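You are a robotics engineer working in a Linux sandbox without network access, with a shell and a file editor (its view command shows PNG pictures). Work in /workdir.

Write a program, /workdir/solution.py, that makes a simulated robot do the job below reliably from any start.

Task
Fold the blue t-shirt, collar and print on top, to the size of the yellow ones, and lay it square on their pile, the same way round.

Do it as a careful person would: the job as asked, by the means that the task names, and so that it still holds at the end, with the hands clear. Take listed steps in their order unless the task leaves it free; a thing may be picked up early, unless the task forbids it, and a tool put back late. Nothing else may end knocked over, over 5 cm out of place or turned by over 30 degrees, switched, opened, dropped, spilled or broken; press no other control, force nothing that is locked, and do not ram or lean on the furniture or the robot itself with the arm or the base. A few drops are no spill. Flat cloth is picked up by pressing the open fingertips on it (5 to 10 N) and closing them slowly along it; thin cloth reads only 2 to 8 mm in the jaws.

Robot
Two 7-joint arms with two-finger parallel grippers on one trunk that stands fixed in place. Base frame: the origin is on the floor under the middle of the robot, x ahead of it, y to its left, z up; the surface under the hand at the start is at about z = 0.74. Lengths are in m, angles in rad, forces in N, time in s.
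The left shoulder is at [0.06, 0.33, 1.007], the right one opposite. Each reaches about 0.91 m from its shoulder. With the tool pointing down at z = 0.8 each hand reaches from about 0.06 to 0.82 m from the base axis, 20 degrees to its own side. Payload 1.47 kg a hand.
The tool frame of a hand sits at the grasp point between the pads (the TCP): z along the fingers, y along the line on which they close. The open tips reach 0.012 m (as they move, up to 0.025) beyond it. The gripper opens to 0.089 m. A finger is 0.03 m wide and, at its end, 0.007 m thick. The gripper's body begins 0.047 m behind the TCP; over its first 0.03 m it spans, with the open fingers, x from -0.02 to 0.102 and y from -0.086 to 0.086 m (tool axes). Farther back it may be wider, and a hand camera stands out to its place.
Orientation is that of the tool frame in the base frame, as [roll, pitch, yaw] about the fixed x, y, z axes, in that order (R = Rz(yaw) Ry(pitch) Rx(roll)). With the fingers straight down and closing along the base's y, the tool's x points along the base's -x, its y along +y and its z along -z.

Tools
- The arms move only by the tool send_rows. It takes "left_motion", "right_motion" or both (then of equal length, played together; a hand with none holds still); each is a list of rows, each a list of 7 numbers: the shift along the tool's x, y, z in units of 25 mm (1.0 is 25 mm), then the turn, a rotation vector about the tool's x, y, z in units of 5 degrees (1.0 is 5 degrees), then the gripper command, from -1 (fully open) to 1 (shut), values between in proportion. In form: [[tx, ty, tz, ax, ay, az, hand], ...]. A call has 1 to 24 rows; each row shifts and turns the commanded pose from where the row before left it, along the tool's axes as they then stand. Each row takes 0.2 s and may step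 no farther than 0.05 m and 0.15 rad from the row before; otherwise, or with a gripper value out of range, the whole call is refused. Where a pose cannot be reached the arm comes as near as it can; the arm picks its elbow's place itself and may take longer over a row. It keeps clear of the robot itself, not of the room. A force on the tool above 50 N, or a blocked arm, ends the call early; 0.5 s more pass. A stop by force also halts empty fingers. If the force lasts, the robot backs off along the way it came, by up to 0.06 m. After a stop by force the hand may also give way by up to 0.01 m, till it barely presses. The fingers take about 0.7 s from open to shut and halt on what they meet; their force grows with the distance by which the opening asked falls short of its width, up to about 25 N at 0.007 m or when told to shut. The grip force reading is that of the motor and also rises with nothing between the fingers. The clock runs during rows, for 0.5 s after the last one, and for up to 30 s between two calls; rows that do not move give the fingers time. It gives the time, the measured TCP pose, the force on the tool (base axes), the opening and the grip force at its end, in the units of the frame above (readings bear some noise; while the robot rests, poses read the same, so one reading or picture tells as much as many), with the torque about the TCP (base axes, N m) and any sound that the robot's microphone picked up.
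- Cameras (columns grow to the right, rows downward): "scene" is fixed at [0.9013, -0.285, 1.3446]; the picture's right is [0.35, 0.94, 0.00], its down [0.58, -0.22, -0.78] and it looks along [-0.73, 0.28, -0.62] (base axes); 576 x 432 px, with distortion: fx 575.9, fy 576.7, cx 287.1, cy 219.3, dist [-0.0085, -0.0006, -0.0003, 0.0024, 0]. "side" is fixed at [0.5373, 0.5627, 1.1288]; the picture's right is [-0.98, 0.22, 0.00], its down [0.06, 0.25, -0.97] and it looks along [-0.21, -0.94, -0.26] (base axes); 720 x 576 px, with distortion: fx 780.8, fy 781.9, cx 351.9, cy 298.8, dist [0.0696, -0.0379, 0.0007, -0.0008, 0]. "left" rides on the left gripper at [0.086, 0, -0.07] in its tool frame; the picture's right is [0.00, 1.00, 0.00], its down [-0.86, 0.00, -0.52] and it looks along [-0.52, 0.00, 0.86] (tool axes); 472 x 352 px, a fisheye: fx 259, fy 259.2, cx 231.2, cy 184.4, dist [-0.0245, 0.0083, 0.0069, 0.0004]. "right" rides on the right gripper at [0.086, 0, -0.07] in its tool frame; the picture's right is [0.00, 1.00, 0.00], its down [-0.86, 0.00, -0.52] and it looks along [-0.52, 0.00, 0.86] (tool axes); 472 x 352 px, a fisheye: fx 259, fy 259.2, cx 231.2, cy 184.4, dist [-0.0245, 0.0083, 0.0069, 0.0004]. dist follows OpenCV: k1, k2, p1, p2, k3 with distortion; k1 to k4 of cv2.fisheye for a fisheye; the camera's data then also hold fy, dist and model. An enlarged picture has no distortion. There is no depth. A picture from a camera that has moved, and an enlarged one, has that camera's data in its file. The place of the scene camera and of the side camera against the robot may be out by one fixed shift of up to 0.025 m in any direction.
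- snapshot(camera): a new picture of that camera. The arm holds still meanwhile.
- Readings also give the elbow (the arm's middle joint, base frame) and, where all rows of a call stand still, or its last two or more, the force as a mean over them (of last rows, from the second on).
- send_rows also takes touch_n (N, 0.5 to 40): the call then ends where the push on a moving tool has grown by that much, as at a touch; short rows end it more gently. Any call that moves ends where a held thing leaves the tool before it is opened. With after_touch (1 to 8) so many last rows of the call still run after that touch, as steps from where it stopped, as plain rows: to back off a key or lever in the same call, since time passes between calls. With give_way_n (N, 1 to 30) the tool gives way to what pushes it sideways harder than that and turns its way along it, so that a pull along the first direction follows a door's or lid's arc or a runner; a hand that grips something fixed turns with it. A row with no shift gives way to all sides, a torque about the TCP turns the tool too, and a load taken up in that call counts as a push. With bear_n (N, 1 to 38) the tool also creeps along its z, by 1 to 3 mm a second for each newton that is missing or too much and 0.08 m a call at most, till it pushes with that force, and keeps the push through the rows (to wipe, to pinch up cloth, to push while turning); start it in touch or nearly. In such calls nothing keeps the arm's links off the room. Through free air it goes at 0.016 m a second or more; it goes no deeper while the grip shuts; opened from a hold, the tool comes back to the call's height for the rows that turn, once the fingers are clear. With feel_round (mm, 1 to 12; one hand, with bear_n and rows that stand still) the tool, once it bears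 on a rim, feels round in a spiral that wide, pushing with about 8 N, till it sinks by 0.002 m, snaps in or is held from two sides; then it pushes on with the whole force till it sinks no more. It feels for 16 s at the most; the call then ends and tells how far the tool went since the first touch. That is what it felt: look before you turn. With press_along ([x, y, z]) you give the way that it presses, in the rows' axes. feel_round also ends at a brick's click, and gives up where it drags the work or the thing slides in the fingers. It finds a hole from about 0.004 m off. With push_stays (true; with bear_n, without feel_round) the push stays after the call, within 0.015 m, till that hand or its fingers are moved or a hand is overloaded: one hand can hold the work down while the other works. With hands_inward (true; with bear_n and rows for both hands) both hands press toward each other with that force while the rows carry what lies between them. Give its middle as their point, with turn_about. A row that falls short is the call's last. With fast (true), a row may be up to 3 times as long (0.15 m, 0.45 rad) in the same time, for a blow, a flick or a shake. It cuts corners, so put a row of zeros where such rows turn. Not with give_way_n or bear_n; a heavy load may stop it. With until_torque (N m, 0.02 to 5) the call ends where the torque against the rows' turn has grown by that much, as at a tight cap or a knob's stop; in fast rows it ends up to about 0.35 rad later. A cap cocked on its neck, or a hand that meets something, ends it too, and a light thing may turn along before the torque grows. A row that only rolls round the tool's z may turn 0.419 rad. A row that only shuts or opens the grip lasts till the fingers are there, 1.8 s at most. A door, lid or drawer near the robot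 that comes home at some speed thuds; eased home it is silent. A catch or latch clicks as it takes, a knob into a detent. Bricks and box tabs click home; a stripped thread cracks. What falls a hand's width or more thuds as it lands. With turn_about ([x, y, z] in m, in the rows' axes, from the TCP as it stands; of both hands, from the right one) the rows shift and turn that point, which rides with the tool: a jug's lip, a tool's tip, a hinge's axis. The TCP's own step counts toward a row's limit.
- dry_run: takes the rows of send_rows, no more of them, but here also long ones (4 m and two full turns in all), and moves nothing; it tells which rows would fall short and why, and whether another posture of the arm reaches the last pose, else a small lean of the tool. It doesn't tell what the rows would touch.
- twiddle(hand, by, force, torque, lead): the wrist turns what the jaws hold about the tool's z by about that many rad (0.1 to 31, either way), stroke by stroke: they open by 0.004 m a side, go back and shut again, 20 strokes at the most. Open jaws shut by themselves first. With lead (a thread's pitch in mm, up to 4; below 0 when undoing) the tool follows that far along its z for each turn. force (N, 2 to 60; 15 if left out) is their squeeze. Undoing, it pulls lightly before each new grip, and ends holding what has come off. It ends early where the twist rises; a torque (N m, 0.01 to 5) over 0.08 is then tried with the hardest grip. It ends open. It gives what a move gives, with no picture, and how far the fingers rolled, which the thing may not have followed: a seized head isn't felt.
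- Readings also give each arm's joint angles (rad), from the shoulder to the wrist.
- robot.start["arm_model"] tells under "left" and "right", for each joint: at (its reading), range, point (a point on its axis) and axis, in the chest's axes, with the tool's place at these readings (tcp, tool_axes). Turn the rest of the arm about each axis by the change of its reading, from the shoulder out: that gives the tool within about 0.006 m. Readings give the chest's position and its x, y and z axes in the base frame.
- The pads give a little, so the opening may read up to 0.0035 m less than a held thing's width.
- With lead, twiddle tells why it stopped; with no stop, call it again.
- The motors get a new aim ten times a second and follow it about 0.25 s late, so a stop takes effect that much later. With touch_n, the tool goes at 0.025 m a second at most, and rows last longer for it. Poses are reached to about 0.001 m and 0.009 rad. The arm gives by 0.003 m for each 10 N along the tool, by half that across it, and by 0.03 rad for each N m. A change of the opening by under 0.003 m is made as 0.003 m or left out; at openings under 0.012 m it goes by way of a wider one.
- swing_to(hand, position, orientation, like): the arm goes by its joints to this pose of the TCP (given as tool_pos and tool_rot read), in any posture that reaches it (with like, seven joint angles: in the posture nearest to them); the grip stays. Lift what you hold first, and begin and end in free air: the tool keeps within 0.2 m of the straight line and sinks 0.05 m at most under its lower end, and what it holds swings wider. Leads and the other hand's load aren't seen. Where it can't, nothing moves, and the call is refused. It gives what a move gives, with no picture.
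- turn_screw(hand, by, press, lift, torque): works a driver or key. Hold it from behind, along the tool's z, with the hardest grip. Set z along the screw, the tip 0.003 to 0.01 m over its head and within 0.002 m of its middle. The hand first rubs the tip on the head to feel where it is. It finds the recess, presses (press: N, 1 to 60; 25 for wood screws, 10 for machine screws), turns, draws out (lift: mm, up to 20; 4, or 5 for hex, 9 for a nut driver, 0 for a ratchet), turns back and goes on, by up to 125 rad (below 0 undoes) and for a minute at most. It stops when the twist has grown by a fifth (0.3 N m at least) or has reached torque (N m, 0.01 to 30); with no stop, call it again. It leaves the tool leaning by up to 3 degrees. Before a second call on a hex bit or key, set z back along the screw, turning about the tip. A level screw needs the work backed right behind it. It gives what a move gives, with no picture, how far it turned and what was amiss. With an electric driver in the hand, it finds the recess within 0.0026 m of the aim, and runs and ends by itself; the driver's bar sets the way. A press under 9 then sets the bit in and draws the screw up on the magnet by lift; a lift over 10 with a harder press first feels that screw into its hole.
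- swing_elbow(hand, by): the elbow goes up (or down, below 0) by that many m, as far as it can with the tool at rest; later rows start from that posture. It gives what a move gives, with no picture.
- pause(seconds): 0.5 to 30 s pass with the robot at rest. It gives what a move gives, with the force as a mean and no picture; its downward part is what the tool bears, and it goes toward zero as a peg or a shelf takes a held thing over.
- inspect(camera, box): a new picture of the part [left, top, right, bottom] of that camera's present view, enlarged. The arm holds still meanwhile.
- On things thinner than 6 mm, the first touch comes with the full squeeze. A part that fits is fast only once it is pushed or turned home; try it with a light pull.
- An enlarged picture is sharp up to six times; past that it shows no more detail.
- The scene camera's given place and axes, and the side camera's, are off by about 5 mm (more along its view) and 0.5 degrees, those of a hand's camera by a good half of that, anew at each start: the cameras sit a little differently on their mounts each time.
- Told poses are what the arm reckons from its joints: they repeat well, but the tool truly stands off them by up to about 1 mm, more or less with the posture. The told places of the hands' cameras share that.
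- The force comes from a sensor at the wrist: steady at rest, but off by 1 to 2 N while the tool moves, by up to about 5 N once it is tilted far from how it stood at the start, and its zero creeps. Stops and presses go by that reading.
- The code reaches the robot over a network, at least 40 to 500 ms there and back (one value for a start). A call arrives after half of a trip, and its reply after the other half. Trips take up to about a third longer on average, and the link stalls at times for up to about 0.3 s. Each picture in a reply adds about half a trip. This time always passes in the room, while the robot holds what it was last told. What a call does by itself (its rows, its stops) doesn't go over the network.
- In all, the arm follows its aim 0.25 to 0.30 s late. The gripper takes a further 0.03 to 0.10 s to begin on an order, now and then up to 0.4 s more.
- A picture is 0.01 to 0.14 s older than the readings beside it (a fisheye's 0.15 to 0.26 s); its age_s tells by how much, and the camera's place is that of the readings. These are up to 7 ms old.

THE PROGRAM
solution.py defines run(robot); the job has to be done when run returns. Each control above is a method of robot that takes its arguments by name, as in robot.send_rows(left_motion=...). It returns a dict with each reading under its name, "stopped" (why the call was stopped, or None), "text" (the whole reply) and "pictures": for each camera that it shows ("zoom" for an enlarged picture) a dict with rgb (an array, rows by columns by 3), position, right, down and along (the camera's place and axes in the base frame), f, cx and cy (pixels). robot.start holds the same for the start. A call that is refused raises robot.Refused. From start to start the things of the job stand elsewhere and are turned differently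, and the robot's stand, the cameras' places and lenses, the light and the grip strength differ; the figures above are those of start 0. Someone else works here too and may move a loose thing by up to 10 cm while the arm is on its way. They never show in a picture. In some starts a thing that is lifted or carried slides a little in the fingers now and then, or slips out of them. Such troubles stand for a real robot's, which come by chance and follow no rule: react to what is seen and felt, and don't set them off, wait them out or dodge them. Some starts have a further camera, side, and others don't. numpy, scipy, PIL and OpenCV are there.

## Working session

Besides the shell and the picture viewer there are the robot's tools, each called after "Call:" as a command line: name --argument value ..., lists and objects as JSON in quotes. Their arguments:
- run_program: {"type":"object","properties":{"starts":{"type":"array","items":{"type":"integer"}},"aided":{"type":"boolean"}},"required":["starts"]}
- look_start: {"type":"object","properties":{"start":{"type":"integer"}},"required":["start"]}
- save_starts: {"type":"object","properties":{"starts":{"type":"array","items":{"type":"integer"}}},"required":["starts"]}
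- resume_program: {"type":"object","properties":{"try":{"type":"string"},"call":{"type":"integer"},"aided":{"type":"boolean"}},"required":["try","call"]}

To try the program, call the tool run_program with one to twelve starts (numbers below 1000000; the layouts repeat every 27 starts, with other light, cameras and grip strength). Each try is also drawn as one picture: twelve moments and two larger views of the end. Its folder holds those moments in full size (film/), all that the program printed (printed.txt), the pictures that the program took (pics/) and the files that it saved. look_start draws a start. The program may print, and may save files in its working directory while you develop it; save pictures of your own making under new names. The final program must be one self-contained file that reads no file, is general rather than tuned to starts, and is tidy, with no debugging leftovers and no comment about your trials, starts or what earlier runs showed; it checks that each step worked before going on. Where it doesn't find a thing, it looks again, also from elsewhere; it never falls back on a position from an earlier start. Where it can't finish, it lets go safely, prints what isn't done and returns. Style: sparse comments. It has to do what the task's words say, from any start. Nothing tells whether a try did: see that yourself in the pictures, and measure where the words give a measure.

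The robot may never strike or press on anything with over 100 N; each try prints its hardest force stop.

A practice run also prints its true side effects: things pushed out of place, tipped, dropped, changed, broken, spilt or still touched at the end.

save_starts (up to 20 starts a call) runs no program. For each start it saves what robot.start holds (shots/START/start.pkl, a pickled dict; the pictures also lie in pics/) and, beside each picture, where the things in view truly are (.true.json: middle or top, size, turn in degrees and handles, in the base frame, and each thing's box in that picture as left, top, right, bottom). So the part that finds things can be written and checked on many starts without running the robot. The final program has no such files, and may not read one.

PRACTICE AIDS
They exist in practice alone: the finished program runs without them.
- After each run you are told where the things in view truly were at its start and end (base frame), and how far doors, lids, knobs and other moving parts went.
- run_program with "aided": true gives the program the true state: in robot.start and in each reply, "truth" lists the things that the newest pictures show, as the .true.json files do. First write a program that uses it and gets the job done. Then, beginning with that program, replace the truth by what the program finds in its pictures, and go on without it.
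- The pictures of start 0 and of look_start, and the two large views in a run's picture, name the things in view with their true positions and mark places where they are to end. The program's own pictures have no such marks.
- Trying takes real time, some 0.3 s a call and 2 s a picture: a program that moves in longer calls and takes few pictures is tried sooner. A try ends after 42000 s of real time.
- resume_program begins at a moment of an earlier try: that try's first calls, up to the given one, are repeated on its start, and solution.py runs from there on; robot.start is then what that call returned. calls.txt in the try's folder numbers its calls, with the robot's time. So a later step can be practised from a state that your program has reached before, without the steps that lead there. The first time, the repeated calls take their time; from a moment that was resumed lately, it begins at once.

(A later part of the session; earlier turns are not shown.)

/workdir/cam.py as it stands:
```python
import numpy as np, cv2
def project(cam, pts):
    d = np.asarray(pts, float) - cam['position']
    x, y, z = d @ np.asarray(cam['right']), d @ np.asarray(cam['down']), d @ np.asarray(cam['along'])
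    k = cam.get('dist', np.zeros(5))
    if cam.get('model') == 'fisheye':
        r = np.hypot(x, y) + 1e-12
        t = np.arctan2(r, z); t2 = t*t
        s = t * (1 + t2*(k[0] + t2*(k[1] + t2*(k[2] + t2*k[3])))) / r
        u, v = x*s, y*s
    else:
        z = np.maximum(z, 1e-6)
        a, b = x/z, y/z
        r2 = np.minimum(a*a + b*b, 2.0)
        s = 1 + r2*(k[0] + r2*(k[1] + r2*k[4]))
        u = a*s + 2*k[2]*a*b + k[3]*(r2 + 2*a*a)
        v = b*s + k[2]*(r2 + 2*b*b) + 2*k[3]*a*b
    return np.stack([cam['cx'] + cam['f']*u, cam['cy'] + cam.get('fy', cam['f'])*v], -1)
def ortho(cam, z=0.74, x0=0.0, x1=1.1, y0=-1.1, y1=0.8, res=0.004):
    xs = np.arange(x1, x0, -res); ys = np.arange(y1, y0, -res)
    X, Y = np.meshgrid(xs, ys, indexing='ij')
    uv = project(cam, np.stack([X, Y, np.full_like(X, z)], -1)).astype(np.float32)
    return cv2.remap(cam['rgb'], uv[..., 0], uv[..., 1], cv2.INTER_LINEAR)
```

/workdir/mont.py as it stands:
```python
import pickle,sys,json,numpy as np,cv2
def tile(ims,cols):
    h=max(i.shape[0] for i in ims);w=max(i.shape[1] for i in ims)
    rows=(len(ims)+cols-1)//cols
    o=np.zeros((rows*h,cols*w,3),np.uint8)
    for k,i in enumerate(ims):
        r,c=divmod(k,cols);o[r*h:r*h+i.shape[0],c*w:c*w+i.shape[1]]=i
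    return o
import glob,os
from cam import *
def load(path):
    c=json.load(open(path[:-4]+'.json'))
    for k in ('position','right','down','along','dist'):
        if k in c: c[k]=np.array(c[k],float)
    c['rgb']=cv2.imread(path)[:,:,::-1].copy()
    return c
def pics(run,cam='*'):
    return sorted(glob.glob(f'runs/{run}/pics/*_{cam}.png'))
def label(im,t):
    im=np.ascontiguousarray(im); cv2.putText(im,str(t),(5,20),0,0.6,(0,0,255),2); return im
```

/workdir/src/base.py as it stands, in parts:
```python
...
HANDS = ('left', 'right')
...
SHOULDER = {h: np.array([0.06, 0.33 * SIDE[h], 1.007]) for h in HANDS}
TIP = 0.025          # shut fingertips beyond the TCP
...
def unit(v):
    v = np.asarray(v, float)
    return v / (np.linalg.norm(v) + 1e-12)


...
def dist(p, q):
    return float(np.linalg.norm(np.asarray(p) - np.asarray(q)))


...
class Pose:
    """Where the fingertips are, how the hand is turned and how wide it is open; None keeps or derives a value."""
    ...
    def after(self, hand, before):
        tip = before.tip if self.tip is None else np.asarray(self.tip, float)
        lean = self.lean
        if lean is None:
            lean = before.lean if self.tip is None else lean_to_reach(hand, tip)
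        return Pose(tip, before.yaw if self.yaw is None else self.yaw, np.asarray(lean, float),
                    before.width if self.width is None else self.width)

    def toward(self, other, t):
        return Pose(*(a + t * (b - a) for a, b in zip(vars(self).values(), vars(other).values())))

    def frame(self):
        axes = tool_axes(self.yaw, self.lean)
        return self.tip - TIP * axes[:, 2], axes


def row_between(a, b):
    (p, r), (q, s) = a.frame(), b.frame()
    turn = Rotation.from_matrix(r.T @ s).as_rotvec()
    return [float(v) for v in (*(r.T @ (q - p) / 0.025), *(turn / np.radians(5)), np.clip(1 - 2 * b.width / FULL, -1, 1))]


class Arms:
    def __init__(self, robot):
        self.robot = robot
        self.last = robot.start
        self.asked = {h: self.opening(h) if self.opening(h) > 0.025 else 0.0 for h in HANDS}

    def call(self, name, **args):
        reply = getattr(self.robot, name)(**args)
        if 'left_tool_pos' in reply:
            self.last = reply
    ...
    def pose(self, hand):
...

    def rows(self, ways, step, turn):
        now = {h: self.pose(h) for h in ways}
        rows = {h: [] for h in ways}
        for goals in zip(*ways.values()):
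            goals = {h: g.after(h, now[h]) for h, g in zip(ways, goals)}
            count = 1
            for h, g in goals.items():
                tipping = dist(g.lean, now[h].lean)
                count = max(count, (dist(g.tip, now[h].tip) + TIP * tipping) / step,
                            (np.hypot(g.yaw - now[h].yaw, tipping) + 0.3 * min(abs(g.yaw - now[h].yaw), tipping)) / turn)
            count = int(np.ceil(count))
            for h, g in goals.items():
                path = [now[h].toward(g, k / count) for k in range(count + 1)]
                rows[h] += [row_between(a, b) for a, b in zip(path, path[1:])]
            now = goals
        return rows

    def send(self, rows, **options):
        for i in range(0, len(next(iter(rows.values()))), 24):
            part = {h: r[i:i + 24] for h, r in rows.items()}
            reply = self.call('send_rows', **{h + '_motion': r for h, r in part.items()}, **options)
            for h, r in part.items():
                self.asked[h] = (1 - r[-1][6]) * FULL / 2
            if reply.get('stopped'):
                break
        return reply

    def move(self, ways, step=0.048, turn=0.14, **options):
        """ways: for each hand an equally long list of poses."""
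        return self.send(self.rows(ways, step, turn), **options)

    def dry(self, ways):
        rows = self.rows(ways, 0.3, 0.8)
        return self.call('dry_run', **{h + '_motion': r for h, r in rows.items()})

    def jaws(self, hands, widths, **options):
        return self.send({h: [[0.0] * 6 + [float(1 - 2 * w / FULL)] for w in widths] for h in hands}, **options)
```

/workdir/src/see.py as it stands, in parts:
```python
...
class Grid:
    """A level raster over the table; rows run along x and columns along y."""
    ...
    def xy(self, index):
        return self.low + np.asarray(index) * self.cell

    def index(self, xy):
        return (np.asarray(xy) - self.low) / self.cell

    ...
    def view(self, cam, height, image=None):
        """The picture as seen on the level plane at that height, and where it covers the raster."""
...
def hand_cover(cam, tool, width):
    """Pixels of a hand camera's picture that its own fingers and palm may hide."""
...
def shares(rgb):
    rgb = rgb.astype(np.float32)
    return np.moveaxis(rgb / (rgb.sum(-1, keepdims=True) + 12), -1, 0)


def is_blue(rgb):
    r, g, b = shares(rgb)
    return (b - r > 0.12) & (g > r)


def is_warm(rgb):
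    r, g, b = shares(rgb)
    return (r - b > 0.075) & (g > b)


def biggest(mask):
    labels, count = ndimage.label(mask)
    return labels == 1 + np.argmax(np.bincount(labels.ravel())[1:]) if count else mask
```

```bash
cd /workdir; cat > sv.py <<'E'
import sys,pickle,glob,os
from mont import tile,label
exec(open('/workdir/src/base.py').read()+open('/workdir/src/see.py').read())
def mosaic(d,low=(0.2,-0.5),high=(0.9,0.25),cell=0.002):
    g=Grid(low,high,cell)
    im,ins=g.view(d['cams'][0],0.004)
    im=im*ins[...,None]
    for c in d['cams'][1:]:
        z,i=g.view(c,0.004); im[i]=z[i]
    return g,np.ascontiguousarray(im[::-1,::-1,::-1])
if __name__=='__main__':
    run=sys.argv[1];starts=sys.argv[2].split(',');cell=float(sys.argv[3]);tags=sys.argv[4:]
    ims=[]
    for s in starts:
        for t in tags:
            f=glob.glob(f'runs/{run}_start{s}/sv_{t}*.pkl')
            if not f: ims.append(np.zeros((10,10,3),np.uint8));continue
            ims.append(label(mosaic(pickle.load(open(f[0],'rb')),cell=cell)[1],f'{s} {t}'))
    cv2.imwrite('v/a.png',tile(ims,max(len(tags),6//len(tags)*len(tags))))
E
python3 sv.py 005 1,2,5,6,8,9,14,22,23,24,25,21 0.0024 1 2; cut -c1-420 runs/005_start14/log.txt | grep -v SURVEY | head -40
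```

```text
variant 6
  1 send_[24] t=5.6 real=3 L 0.331 0.409 1.172 w0.0887 F[-0.1, 0.0, 0.2] | R 0.435 -0.037 1.180 w0.0887 F[0.4, -0.3, 0.1] 
  2 send_[1] t=6.6 real=1 L 0.330 0.420 1.176 w0.0887 F[0.0, 0.0, 0.0] | R 0.437 -0.031 1.184 w0.0887 F[0.1, 0.0, 0.2] 
{'left': (array([0.42422192, 0.0183079 ]), 2.536047989984823), 'right': (array([ 0.56579342, -0.09906709]), -3.9076383945717867)}
  8 send_[14] t=13.2 real=18 L 0.423 0.019 0.773 w0.0400 F[-0.1, 0.0, 0.7] | R 0.566 -0.096 0.774 w0.0397 F[0.2, 0.0, 0.1] 
  9 send_[6] t=16.7 real=75 L 0.425 0.018 0.771 w0.0068 F[0.1, -0.4, 6.7] | R 0.568 -0.093 0.767 w0.0053 F[0.5, 1.4, 7.8] 
 10 send_[14] t=21.1 real=96 L 0.612 0.052 1.218 w0.0065 F[-0.2, 0.1, 0.3] | R 0.617 -0.312 1.219 w0.0047 F[0.4, 0.6, -0.2] 
 11 send_[21] t=23.4 real=41 L 0.612 0.075 1.219 w0.0065 F[-0.1, -2.7, 0.5] | R 0.618 -0.335 1.218 w0.0047 F[0.2, 3.3, -0.1] ["stopped in row 7 (right hand): the force on the tool changed by as much as was asked; the commanded pose now lies on the row's line, as far along as the tool got"]
span 0.4006226596286221
 14 send_[22] t=29.6 real=102 L 0.361 0.072 0.779 w0.0056 F[0.9, -2.6, 2.7] | R 0.359 -0.331 0.777 w0.0047 F[0.3, 2.8, 0.1] 
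 15 send_[6] t=32.4 real=26 L 0.361 0.072 0.927 w0.0400 F[0.0, 0.3, -0.2] | R 0.362 -0.331 0.926 w0.0397 F[0.1, 0.1, -0.2] 
 16 send_[14] t=36.8 real=2 L 0.331 0.419 1.174 w0.0887 F[-0.1, 0.2, 0.0] | R 0.494 -0.131 1.184 w0.0887 F[0.2, 0.2, 0.3] 
{'left': (array([0.58667858, 0.01583411]), np.float64(-0.07011896998001355)), 'right': (array([0.39184931, 0.07080566]), np.float64(-3.2117116235698067))} 1.64091529677491
 22 send_[24] t=44.8 real=4 L 0.626 0.100 0.977 w0.0397 F[-1.3, 3.4, -1.9] | R 0.393 0.070 0.948 w0.0400 F[4.0, 3.6, 0.6] ['the left wrist leant on something, up to 291 N', 'hardest press of base, trunk or arm so far: 263 N', 'stops so far: 1, the hardest at 213 N', 'stopped in row 24 (right hand): the force on the tool passed its limit at 213 N (the readings are from after the stop) (hand on the other arm); the comm
 23 send_[6] t=48.0 real=2 L 0.616 0.074 0.956 w0.0000 F[0.0, 0.3, 0.4] | R 0.403 0.055 0.942 w0.0000 F[0.1, 0.1, -0.2] ['the left wrist leant on something, up to 46 N', 'hardest press of base, trunk or arm so far: 263 N', 'stops so far: 1, the hardest at 213 N']
 24 send_[18] t=54.8 real=5 L 0.652 0.017 1.197 w0.0000 F[-0.6, 0.8, 0.9] | R 0.648 -0.174 1.286 w0.0000 F[0.4, 0.1, 0.6] ['hardest press of base, trunk or arm so far: 263 N', 'stops so far: 1, the hardest at 213 N']
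 25 send_[22] t=60.1 real=4 L 0.655 0.104 1.154 w0.0000 F[-0.1, 0.3, 0.5] | R 0.647 -0.261 1.330 w0.0000 F[0.1, 0.3, 0.8] ['hardest press of base, trunk or arm so far: 263 N', 'stops so far: 1, the hardest at 213 N']
span 0.39770088903271267
 28 send_[24] t=66.8 real=6 L 0.407 0.115 0.783 w0.0000 F[0.0, 0.0, 0.1] | R 0.333 -0.275 0.797 w0.0000 F[0.0, 0.0, 0.0] ['hardest press of base, trunk or arm so far: 263 N', 'stops so far: 1, the hardest at 213 N']
 29 send_[1] t=68.7 real=12 L 0.396 0.115 0.777 w0.0000 F[-0.1, 0.1, 0.1] | R 0.307 -0.276 0.777 w0.0000 F[0.2, 0.2, 0.0] ['hardest press of base, trunk or arm so far: 263 N', 'stops so far: 1, the hardest at 213 N']
 30 send_[6] t=70.7 real=16 L 0.395 0.116 0.927 w0.0400 F[-0.1, 0.4, -0.4] | R 0.306 -0.277 0.926 w0.0400 F[0.2, 0.2, 0.2] ['hardest press of base, trunk or arm so far: 263 N', 'stops so far: 1, the hardest at 213 N']
 31 send_[14] t=74.6 real=2 L 0.332 0.420 1.175 w0.0887 F[0.1, -0.1, 0.1] | R 0.494 -0.080 1.183 w0.0887 F[0.3, 0.0, -0.1] ['hardest press of base, trunk or arm so far: 263 N', 'stops so far: 1, the hardest at 213 N']
{'left': (array([ 0.56815079, -0.25126292]), -0.08936706309878195), 'right': (array([ 0.37519905, -0.29918354]), -3.230959716688575)} {'left': array([ 0.57686864, -0.1539717 ]), 'right': array([ 0.39551023, -0.07251074])}
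 37 send_[12] t=79.9 real=4 L 0.332 0.420 1.174 w0.0887 F[0.0, -0.1, 0.0] | R 0.376 -0.299 0.773 w0.0353 F[0.3, 0.3, 0.3] ['hardest press of base, trunk or arm so far: 263 N', 'stops so far: 1, the hardest at 213 N']
 38 send_[6] t=82.6 real=20 L 0.332 0.420 1.174 w0.0887 F[0.1, -0.2, 0.0] | R 0.378 -0.298 0.766 w0.0000 F[0.5, 0.8, 4.7] ['hardest press of base, trunk or arm so far: 263 N', 'stops so far: 1, the hardest at 213 N']
 39 send_[12] t=86.0 real=15 L 0.332 0.420 1.174 w0.0887 F[-0.3, -0.1, 0.2] | R 0.395 -0.074 0.778 w0.0000 F[0.3, 0.4, 0.3] ['hardest press of base, trunk or arm so far: 263 N', 'stops so far: 1, the hardest at 213 N']
 40 send_[6] t=88.0 real=6 L 0.332 0.420 1.174 w0.0887 F[-0.1, 0.0, 0.3] | R 0.394 -0.074 0.928 w0.0353 F[0.2, -0.2, 0.1] ['hardest press of base, trunk or arm so far: 263 N', 'stops so far: 1, the hardest at 213 N']
 41 send_[24] t=91.7 real=2 L 0.451 0.069 1.065 w0.0583 F[-0.2, 0.3, 0.7] | R 0.395 -0.074 0.928 w0.0353 F[0.4, 0.1, 0.1] ['left hand out of reach, approached as far as the arm can: row 14 (row 14: the arm would meet the other arm; short by 0.027 m and 0.122 rad)', 'hardest press of base, trunk or arm so far: 263 N', 'stops so far: 1, the hardest at 213 N']
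 42 send_[5] t=93.5 real=1 L 0.509 0.001 0.905 w0.0353 F[-2.9, 20.0, 23.3] | R 0.392 -0.089 0.911 w0.0353 F[2.7, -19.8, -22.0] ['hardest press of base, trunk or arm so far: 263 N', 'stops so far: 1, the hardest at 213 N']
 43 send_[6] t=95.7 real=1 L 0.505 0.004 0.916 w0.0000 F[0.9, 20.8, 12.3] | R 0.393 -0.087 0.917 w0.0353 F[-1.0, -20.6, -11.9] ['hardest press of base, trunk or arm so far: 263 N', 'stops so far: 1, the hardest at 213 N']
 44 send_[15] t=96.8 real=1 L 0.504 0.005 0.916 w0.0000 F[1.0, 20.6, 12.4] | R 0.393 -0.087 0.917 w0.0353 F[-1.1, -20.5, -11.9] ['left hand out of reach, approached as far as the arm can: row 1 (row 1: the arm would meet the other arm; short by 0.028 m and 0.017 rad)', 'hardest press of base, trunk or arm so far: 263 N', 'stops so far: 1, the hardest at 213 N']
 45 send_[6] t=98.8 real=1 L 0.494 -0.018 1.052 w0.0347 F[0.0, -1.1, -5.1] | R 0.395 -0.072 0.929 w0.0353 F[0.7, 1.4, 1.6] ['hardest press of base, trunk or arm so far: 263 N', 'stops so far: 1, the hardest at 213 N']
 46 send_[16] t=103.7 real=3 L 0.329 0.419 1.175 w0.0887 F[-0.2, -0.3, 0.2] | R 0.497 -0.076 1.180 w0.0883 F[0.5, -0.1, 0.5] ['hardest press of base, trunk or arm so far: 263 N', 'stops so far: 1, the hardest at 213 N']
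{'left': (array([0.58700883, 0.02383285]), 3.052225590491011), 'right': (array([0.39752161, 0.06993617]), -0.08936706309878195)} {'left': array([ 0.57829098, -0.07345837]), 'right': array([ 0.38362594, -0.08513945])}
 52 send_[24] t=111.6 real=3 L 0.328 0.419 1.175 w0.0887 F[-0.2, -0.1, 0.2] | R 0.397 0.071 0.918 w0.0353 F[0.6, -0.1, 0.3] ['hardest press of base, trunk or arm so far: 263 N', 'stops so far: 1, the hardest at 213 N']
 53 send_[3] t=113.2 real=7 L 0.328 0.419 1.175 w0.0887 F[-0.2, -0.2, 0.4] | R 0.397 0.071 0.774 w0.0353 F[0.1, -0.1, 1.5] ['hardest press of base, trunk or arm so far: 263 N', 'stops so far: 1, the hardest at 213 N']
 54 send_[6] t=120.6 real=126 L 0.328 0.419 1.175 w0.0887 F[-0.2, -0.2, 0.1] | R 0.398 0.071 0.772 w0.0068 F[0.6, -1.3, 7.0] ['hardest press of base, trunk or arm so far: 263 N', 'stops so far: 1, the hardest at 213 N']
 55 send_[10] t=123.5 real=42 L 0.328 0.419 1.175 w0.0887 F[-0.3, -0.3, 0.3] | R 0.382 -0.085 0.778 w0.0065 F[0.0, 0.0, 2.6] ['hardest press of base, trunk or arm so far: 263 N', 'stops so far: 1, the hardest at 213 N']
 56 send_[6] t=125.5 real=23 L 0.328 0.419 1.175 w0.0887 F[-0.2, -0.3, 0.1] | R 0.381 -0.086 0.927 w0.0344 F[0.3, -0.2, 0.2] ['hardest press of base, trunk or arm so far: 263 N', 'stops so far: 1, the hardest at 213 N']
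 57 send_[15] t=130.1 real=17 L 0.588 0.025 0.773 w0.0353 F[-0.1, -0.3, 0.7] | R 0.381 -0.085 0.928 w0.0344 F[0.4, 0.0, 0.4] ['hardest press of base, trunk or arm so far: 263 N', 'stops so far: 1, the hardest at 213 N']
```

View /workdir/v/a.png

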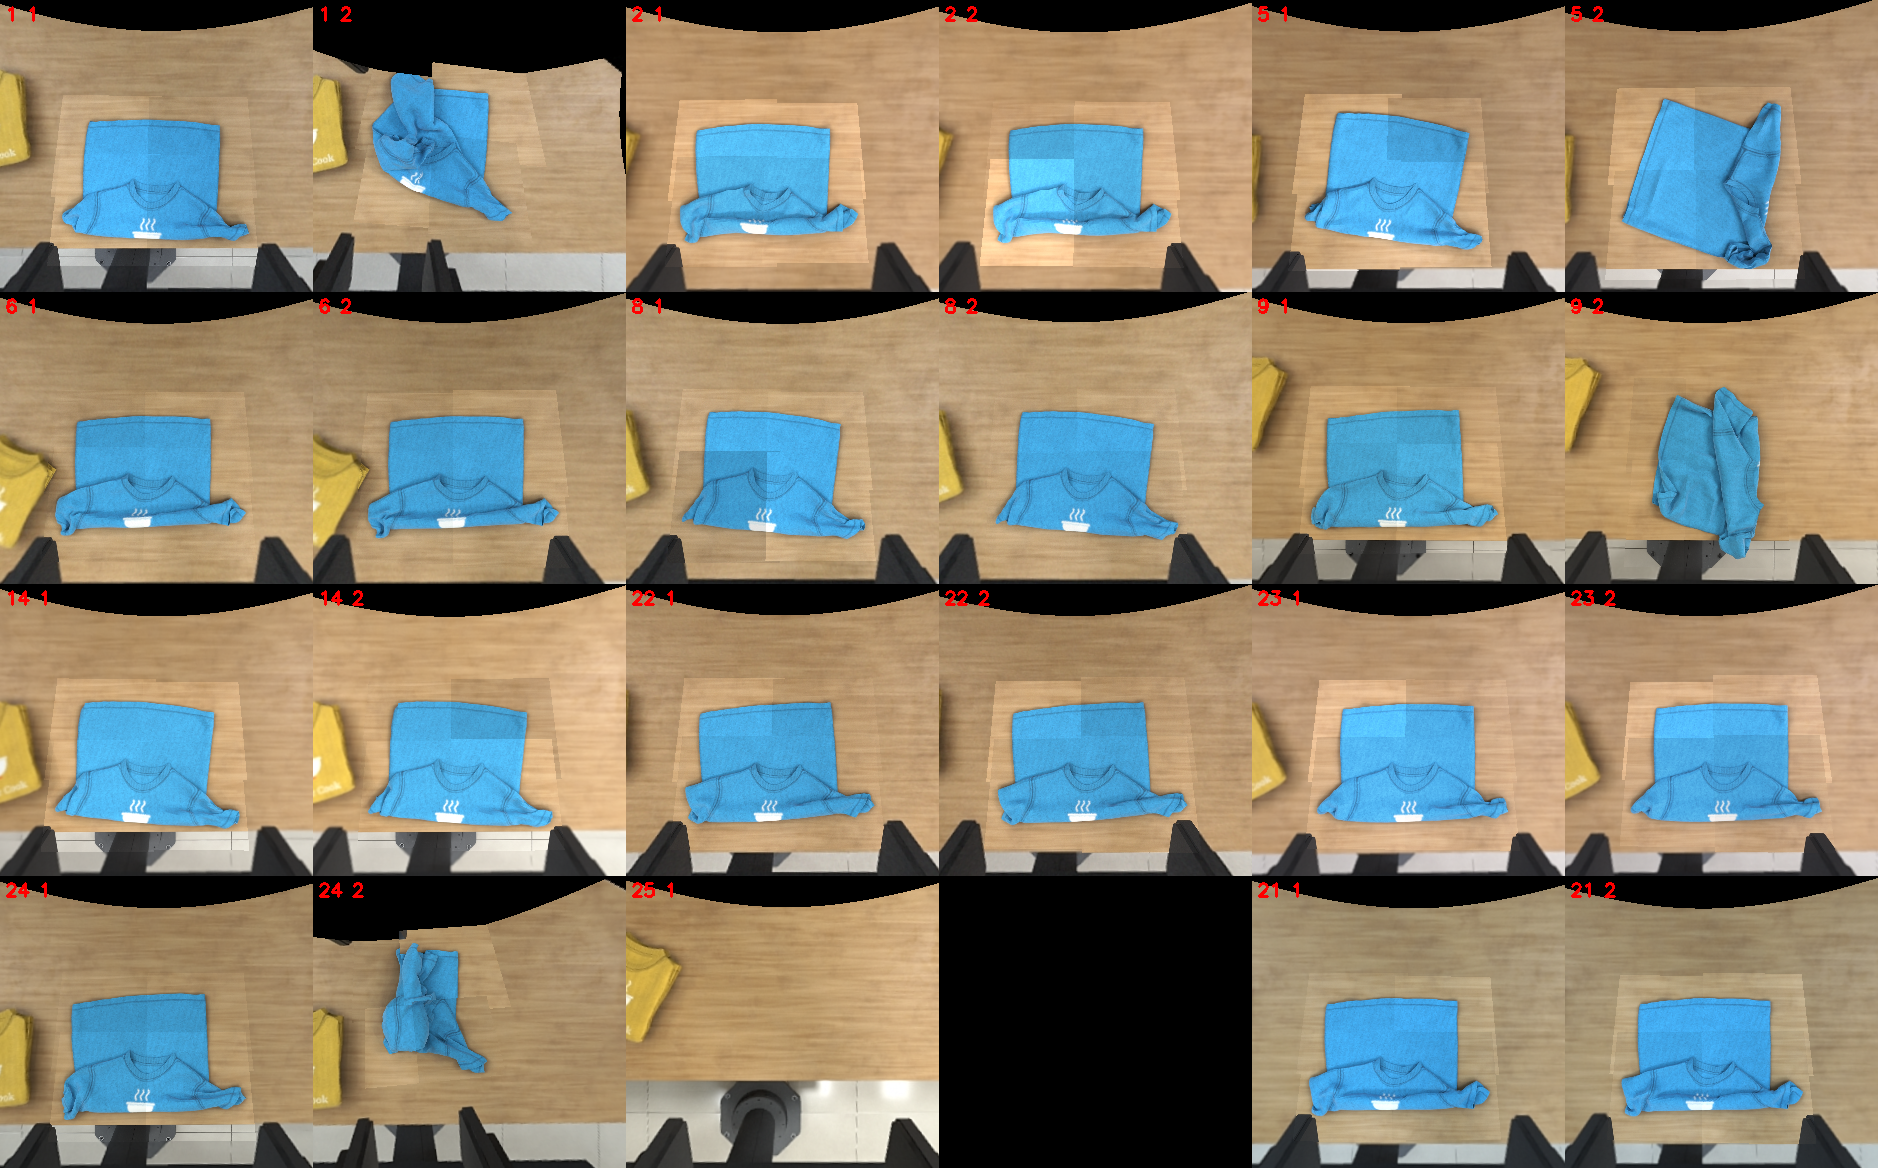

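```bash
cd /workdir; python3 sv.py 005 5,6,22,23 0.002 2 3 4 5; grep -h "pressed\|leant\|would meet\|out of reach" runs/005_start*/log.txt | grep -o "(row [0-9]*: [^;]*;\|the [a-z]* [a-z]* leant[^,]*" | sed 's/row [0-9]*//' | sort | uniq -c; for s in 5 6 22 21; do grep -A1 -B0 "\[6\]" runs/005_start$s/log.txt | grep "\[6\].*0\.7[67]. w" | cut -c1-150; done
```

```text
      1 (: joint 3 at its end (1 is at the shoulder);
      4 (: joint 4 at its end (1 is at the shoulder);
      8 (: the arm is stretched;
     49 (: the arm would meet the other arm;
      5 the left wrist leant on something
  9 send_[6] t=21.4 real=165 L 0.494 0.066 0.770 w0.0072 F[-1.2, -0.7, 6.8] | R 0.564 -0.104 0.767 w0.0064 F[0.9, 0.6, 6.8] 
 24 send_[6] t=59.1 real=113 L 0.607 0.035 0.767 w0.0056 F[-7.2, 23.4, 7.4] | R 0.418 0.064 0.769 w0.0060 F[5.3, -26.6, 8.2] 
 40 send_[6] t=100.9 real=58 L 0.331 0.419 1.176 w0.0884 F[-0.3, -0.1, -0.1] | R 0.319 -0.137 0.768 w0.0056 F[-0.1, -0.5, 8.1] ['stops so far: 1, the 
 41 send_[6] t=103.1 real=17 L 0.331 0.419 1.176 w0.0884 F[-0.2, -0.1, -0.1] | R 0.358 -0.158 0.779 w0.0052 F[0.1, -0.1, 0.1] ['stops so far: 1, the h
 44 send_[6] t=116.3 real=43 L 0.378 0.086 0.767 w0.0040 F[0.0, 0.4, 6.6] | R 0.358 -0.158 0.928 w0.0348 F[0.0, 0.0, -0.3] ['stops so far: 1, the hard
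 45 send_[6] t=119.2 real=16 L 0.470 0.048 0.777 w0.0040 F[0.1, -0.3, 1.0] | R 0.358 -0.158 0.928 w0.0348 F[0.2, 0.0, -0.4] ['stops so far: 1, the har
 54 send_[6] t=140.3 real=37 L 0.329 0.418 1.175 w0.0888 F[-0.3, -0.1, 0.1] | R 0.623 -0.210 0.767 w0.0020 F[-1.2, 0.7, 7.5] ['stops so far: 1, the ha
 58 send_[6] t=158.6 real=46 L 0.627 -0.005 0.767 w0.0040 F[-1.1, 0.5, 7.4] | R 0.419 -0.133 0.926 w0.0352 F[0.0, -0.1, -0.2] ['stops so far: 1, the h
 59 send_[6] t=161.4 real=17 L 0.558 0.025 0.776 w0.0036 F[-0.3, -0.6, 0.1] | R 0.419 -0.133 0.926 w0.0352 F[0.1, 0.1, -0.2] ['stops so far: 1, the ha
  9 send_[6] t=19.1 real=150 L 0.431 0.017 0.770 w0.0042 F[0.5, -1.3, 6.1] | R 0.481 -0.169 0.767 w0.0027 F[-0.3, 0.5, 6.9] 
 39 send_[6] t=79.9 real=38 L 0.330 0.419 1.176 w0.0889 F[0.6, -0.2, 0.5] | R 0.403 0.081 0.768 w0.0034 F[0.0, -1.6, 7.2] ['stops so far: 2, the harde
 43 send_[6] t=92.0 real=34 L 0.571 0.045 0.767 w0.0034 F[-0.1, 0.2, 7.9] | R 0.422 -0.133 0.927 w0.0353 F[0.0, 0.0, -0.2] ['stops so far: 2, the hard
 44 send_[6] t=93.9 real=23 L 0.578 -0.065 0.777 w0.0034 F[0.4, 0.1, 1.5] | R 0.422 -0.133 0.927 w0.0353 F[0.0, 0.0, 0.0] ['stops so far: 2, the harde
 54 send_[6] t=113.8 real=76 L 0.330 0.420 1.176 w0.0889 F[0.1, -0.3, 0.5] | R 0.407 -0.295 0.767 w0.0030 F[0.2, 0.3, 5.1] ['stops so far: 2, the hard
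  9 send_[6] t=18.2 real=137 L 0.378 0.127 0.770 w0.0032 F[1.0, -0.7, 7.0] | R 0.498 -0.020 0.769 w0.0024 F[-1.4, -0.5, 8.2] 
 39 send_[6] t=86.3 real=73 L 0.331 0.419 1.176 w0.0864 F[0.1, 0.4, 0.2] | R 0.447 0.072 0.767 w0.0024 F[-0.1, -2.2, 8.1] ['stops so far: 2, the harde
 43 send_[6] t=98.5 real=1 L 0.571 0.057 0.765 w0.0000 F[-1.3, 0.9, 6.9] | R 0.480 -0.115 0.926 w0.0347 F[0.1, -0.1, -0.4] ['stops so far: 2, the hard
 54 send_[6] t=127.9 real=112 L 0.332 0.421 1.177 w0.0888 F[-0.1, 0.2, 0.2] | R 0.409 -0.294 0.767 w0.0035 F[-0.2, 0.6, 6.7] ['stops so far: 2, the ha
  9 send_[6] t=19.9 real=151 L 0.463 0.196 0.769 w0.0037 F[1.2, -0.8, 6.9] | R 0.595 0.062 0.768 w0.0027 F[-1.9, 0.2, 8.0] 
 39 send_[6] t=90.7 real=77 L 0.332 0.419 1.176 w0.0884 F[0.2, -0.1, -0.4] | R 0.444 0.073 0.767 w0.0020 F[-0.7, -1.2, 6.7] ['stops so far: 2, the har
 43 send_[6] t=104.2 real=31 L 0.575 0.055 0.767 w0.0041 F[0.0, -1.5, 6.6] | R 0.460 -0.103 0.927 w0.0343 F[-0.7, 0.1, -0.1] ['stops so far: 2, the ha
 44 send_[6] t=107.5 real=38 L 0.584 -0.052 0.774 w0.0041 F[0.4, -0.1, 1.4] | R 0.460 -0.103 0.927 w0.0343 F[-0.1, 0.2, 0.3] ['stops so far: 2, the ha
 54 send_[6] t=130.7 real=70 L 0.328 0.418 1.176 w0.0884 F[0.2, -0.4, -0.7] | R 0.412 -0.281 0.767 w0.0037 F[-1.1, 0.5, 7.5] ['stops so far: 2, the ha
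 69 send_[6] t=167.1 real=59 L 0.607 -0.068 0.768 w0.0031 F[-0.8, -0.7, 6.7] | R 0.584 -0.192 0.767 w0.0044 F[-1.5, -0.1, 7.0] ['stops so far: 2, the 
```

View /workdir/v/a.png

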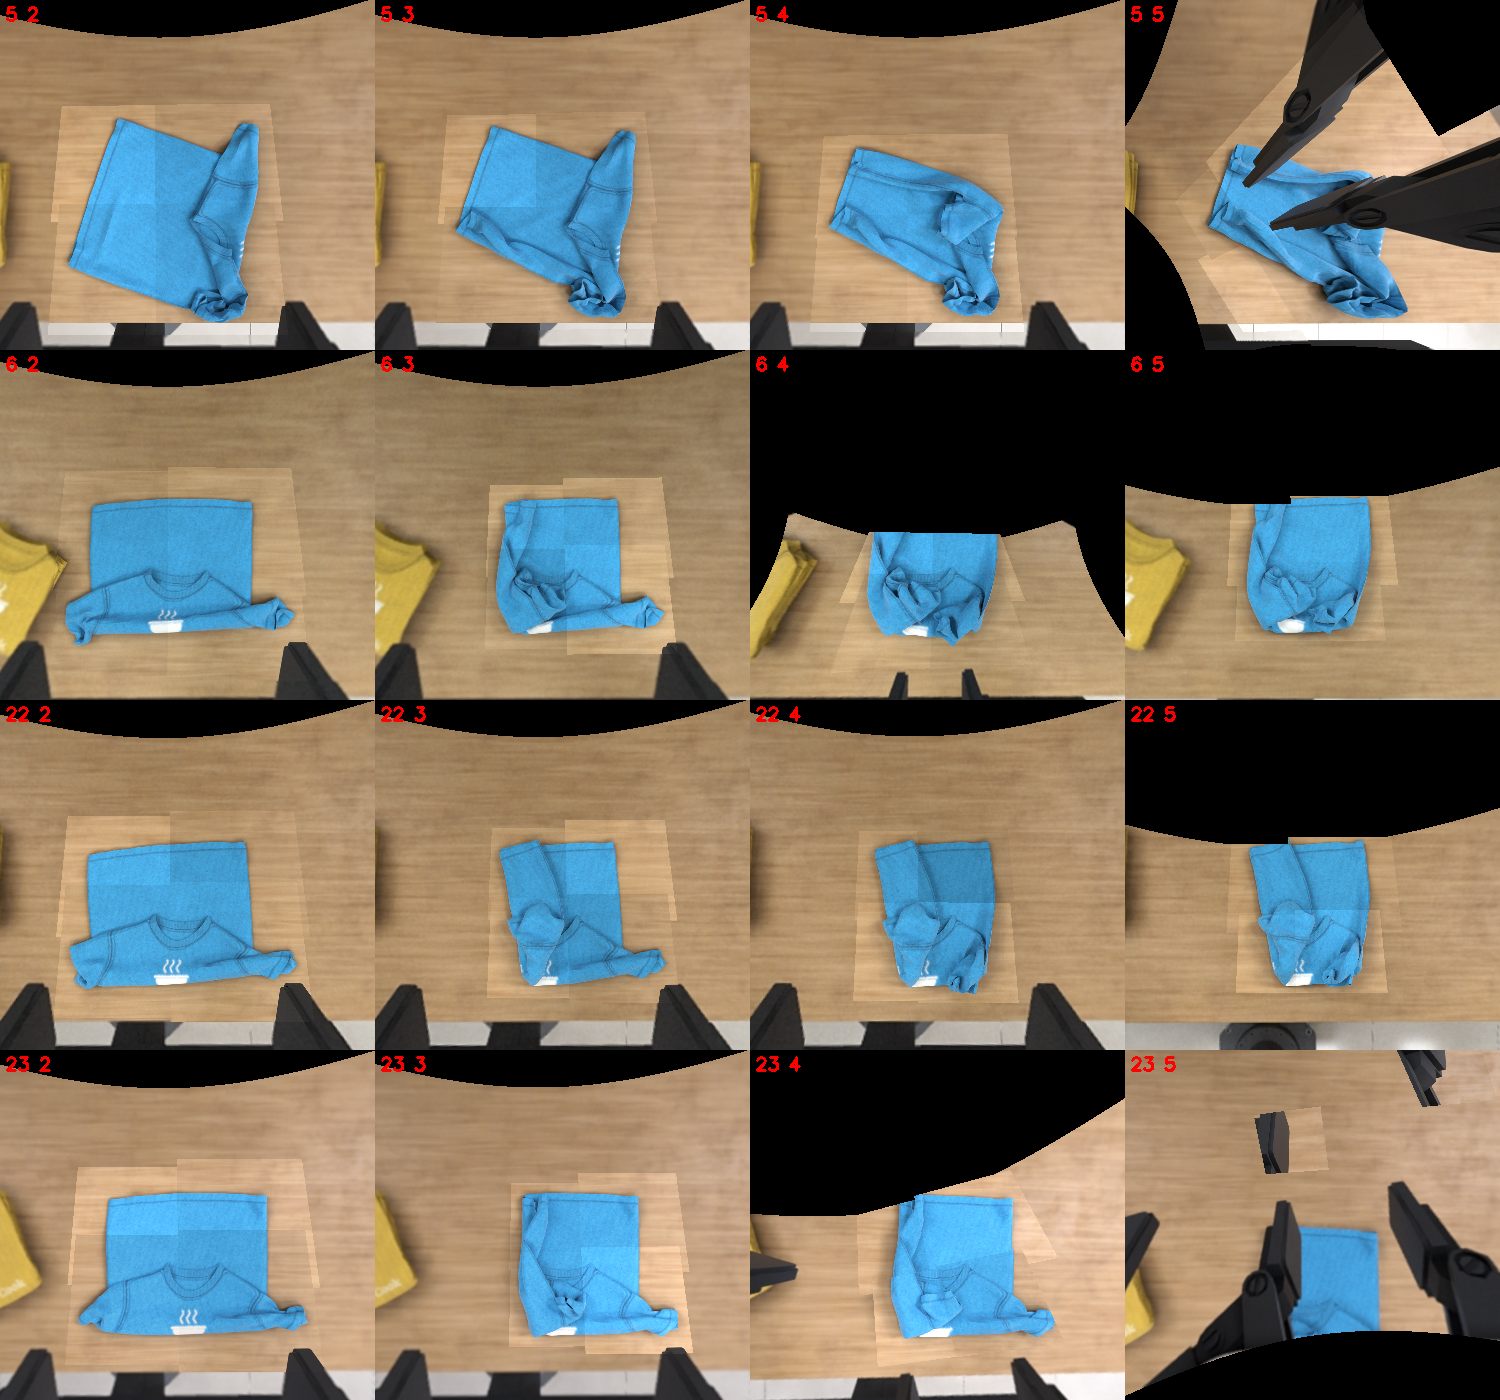

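```bash
cd /workdir
python3 - <<'E'
s=open('src/base.py').read()
s=s.replace('''class Arms:
    def __init__''','''def body_of(hand, pose):
    """Balls (centres, radii) that cover the hand and its arm; the first ones are the hand's."""
    _, axes = pose.frame()
    y = pose.width / 2
    balls = np.array([[0, y, -0.012, 0.014], [0, -y, -0.012, 0.014], [0, y + 0.008, -0.04, 0.022], [0, -y - 0.008, -0.04, 0.022],
                      [0, y + 0.018, -0.075, 0.026], [0, -y - 0.018, -0.075, 0.026], [0.086, 0, -0.098, 0.028],
                      [0.05, 0, -0.125, 0.02], [0, 0.02, -0.115, 0.042], [0, -0.02, -0.115, 0.042], [0, 0, -0.165, 0.055],
                      [0, 0, -0.22, 0.06], [0, 0, -0.272, 0.06]])
    centres = pose.tip + balls[:, :3] @ axes.T
    shoulder, z = SHOULDER[hand], axes[:, 2]
    back = shoulder - centres[-1]
    wrist = centres[-1] + 0.076 * unit(back - (back @ z) * z)
    span, way = min(dist(wrist, shoulder), 0.648), unit(wrist - shoulder)
    along = (span ** 2 + 0.298 ** 2 - 0.351 ** 2) / (2 * span)
    elbow = shoulder + along * way + np.sqrt(max(0.298 ** 2 - along ** 2, 0)) * unit([0, 0, 1] - way[2] * way)
    return np.vstack([centres, np.linspace(wrist, elbow, 5)]), np.r_[balls[:, 3], np.linspace(0.065, 0.11, 5)]


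def gap_between(left, right):
    (a, ra), (b, rb) = body_of('left', left), body_of('right', right)
    return float((np.linalg.norm(a[:, None] - b, axis=-1) - ra[:, None] - rb).min())


def between(before, ways, step, turn):
    """All poses of the hands from before through their equally long ways, in steps of at most that size."""
    path = {h: [before[h]] for h in ways}
    for goals in zip(*ways.values()):
        goals = {h: g.after(h, path[h][-1]) for h, g in zip(ways, goals)}
        count = 1
        for h, g in goals.items():
            now = path[h][-1]
            tipping, turning = dist(g.lean, now.lean), abs(g.yaw - now.yaw)
            count = max(count, (dist(g.tip, now.tip) + TIP * tipping) / step,
                        (np.hypot(turning, tipping) + 0.3 * min(turning, tipping)) / turn)
        count = int(np.ceil(count))
        for h, g in goals.items():
            now = path[h][-1]
            path[h] += [now.toward(g, k / count) for k in range(1, count + 1)]
    return path


def least_gap(path, others):
    count = len(next(iter(path.values())))
    return min(gap_between(*(path[h][k] if h in path else others[h] for h in HANDS)) for k in range(min(1, count - 1), count))


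class Trouble(Exception):
    """A step did not work; the job goes on from a fresh look."""


class Arms:
    def __init__''')
i=s.index('    def rows(self, ways');j=s.index('    def send(')
s=s[:i]+'''    def poses(self):
        return {h: self.pose(h) for h in HANDS}

'''+s[j:]
i=s.index('    def move(self');j=s.index('    def jaws(')
s=s[:i]+'''    def move(self, ways, step=0.048, turn=0.14, **options):
        """ways: for each hand an equally long list of poses."""
        now = self.poses()
        path = between(now, ways, step, turn)
        if least_gap(path, now) < min(0.0, gap_between(*now.values()) - 0.003):
            raise Trouble('the arms would meet')
        return self.send({h: [row_between(a, b) for a, b in zip(p, p[1:])] for h, p in path.items()}, **options)

'''+s[j:]
open('src/base.py','w').write(s)
E
cat >> src/see.py <<'E'


def near_edge(cam, cover):
    """The table's near edge as x = offset + slope * y, or None where the picture doesn't show it."""
    grid = Grid((0.1, -0.8), (0.75, 0.8), 0.004)
    rgb, inside = grid.view(cam, 0.0)
    clear = inside & (grid.view(cam, 0.0, cover.astype(np.uint8))[0] == 0)
    rgb = cv2.blur(rgb, (3, 3))
    r, g, b = shares(rgb)
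    warm = is_warm(rgb) & clear
    if not warm.any():
        return None
    wood = biggest(ndimage.binary_opening(warm & (r - b > 0.6 * np.median((r - b)[warm])), iterations=2))
    bare = clear & ~wood & ~ndimage.binary_dilation(is_blue(rgb), iterations=3)
    first = wood.argmax(0)
    found = [grid.xy((i - 0.5, j)) for j, i in enumerate(first) if i > 6 and bare[i - 6:i, j].all()]
    if len(found) < 30:
        return None
    x, y = np.transpose(found)
    keep = np.abs(x - np.percentile(x, 35)) < 0.02
    for limit in (0.012, 0.006):
        if keep.sum() < 20:
            return None
        slope, offset = np.polyfit(y[keep], x[keep], 1)
        keep = np.abs(offset + slope * y - x) < limit
    return offset, slope


def is_yellow(rgb, valid):
    r, g, b = shares(cv2.blur(rgb, (3, 3)))
    depth = (g - b) / (g + 1e-3)
    warm = is_warm(rgb) & valid
    return warm & (depth > np.percentile(depth[warm], 30) + 0.15) if warm.any() else warm
E
python3 - <<'E'
exec(open('src/base.py').read()+open('src/see.py').read())
import pickle,glob
from mont import tile,label
ims=[]
for f in sorted(glob.glob('runs/005*/sv_0heap.pkl'))+sorted(glob.glob('runs/005*/sv_1lay.pkl')):
    d=pickle.load(open(f,'rb'));cam=d['cams'][0]
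    cov=hand_cover(cam,d['tool'],0.089)
    print(f.split('/')[1][9:],np.round(near_edge(cam,cov),3),end='; ')
    im=cam['rgb'][:,:,::-1].copy();im[cov]=im[cov]//2+[0,0,100];y=is_yellow(cam['rgb'],~cov);im[y]=(0,255,0)
    im[is_blue(cam['rgb'])]=(255,0,255)
    ims.append(im)
cv2.imwrite('v/a.png',tile(ims[:6],3))
print(gap_between(Pose(np.array([0.626,0.1,0.95]),-0.07,np.zeros(2),0.04),Pose(np.array([0.393,0.07,0.92]),-3.2,np.zeros(2),0.04)))
print(gap_between(Pose(np.array([0.5,0.075,0.75]),4.7,np.zeros(2),0.04),Pose(np.array([0.5,-0.075,0.75]),-4.7,np.zeros(2),0.04)))
E
```

```text
1 [ 0.303 -0.005]; 14 [ 0.304 -0.008]; 2 [ 0.201 -0.008]; 21 [ 0.257 -0.001]; 22 [ 0.255 -0.005]; 23 [ 0.254 -0.008]; 24 [ 0.301 -0.007]; 25 [ 0.406 -0.001]; 5 [ 0.253 -0.001]; 6 [ 0.201 -0.006]; 8 [ 0.207 -0.004]; 9 [ 0.301 -0.002]; 1 [ 0.304 -0.003]; 14 [ 0.305 -0.007]; 2 [0.198 0.002]; 21 [ 0.257 -0.001]; 22 [ 0.256 -0.004]; 23 [ 0.253 -0.009]; 24 [ 0.303 -0.005]; 25 [ 0.407 -0.005]; 5 [ 0.253 -0.001]; Traceback (most recent call last):
  File "<stdin>", line 8, in <module>
    return _wrapfunc(a, 'round', decimals=decimals, out=out)
    return _wrapit(obj, method, *args, **kwds)
    result = getattr(arr, method)(*args, **kwds)
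TypeError: unsupported operand type(s) for *: 'NoneType' and 'float'
```

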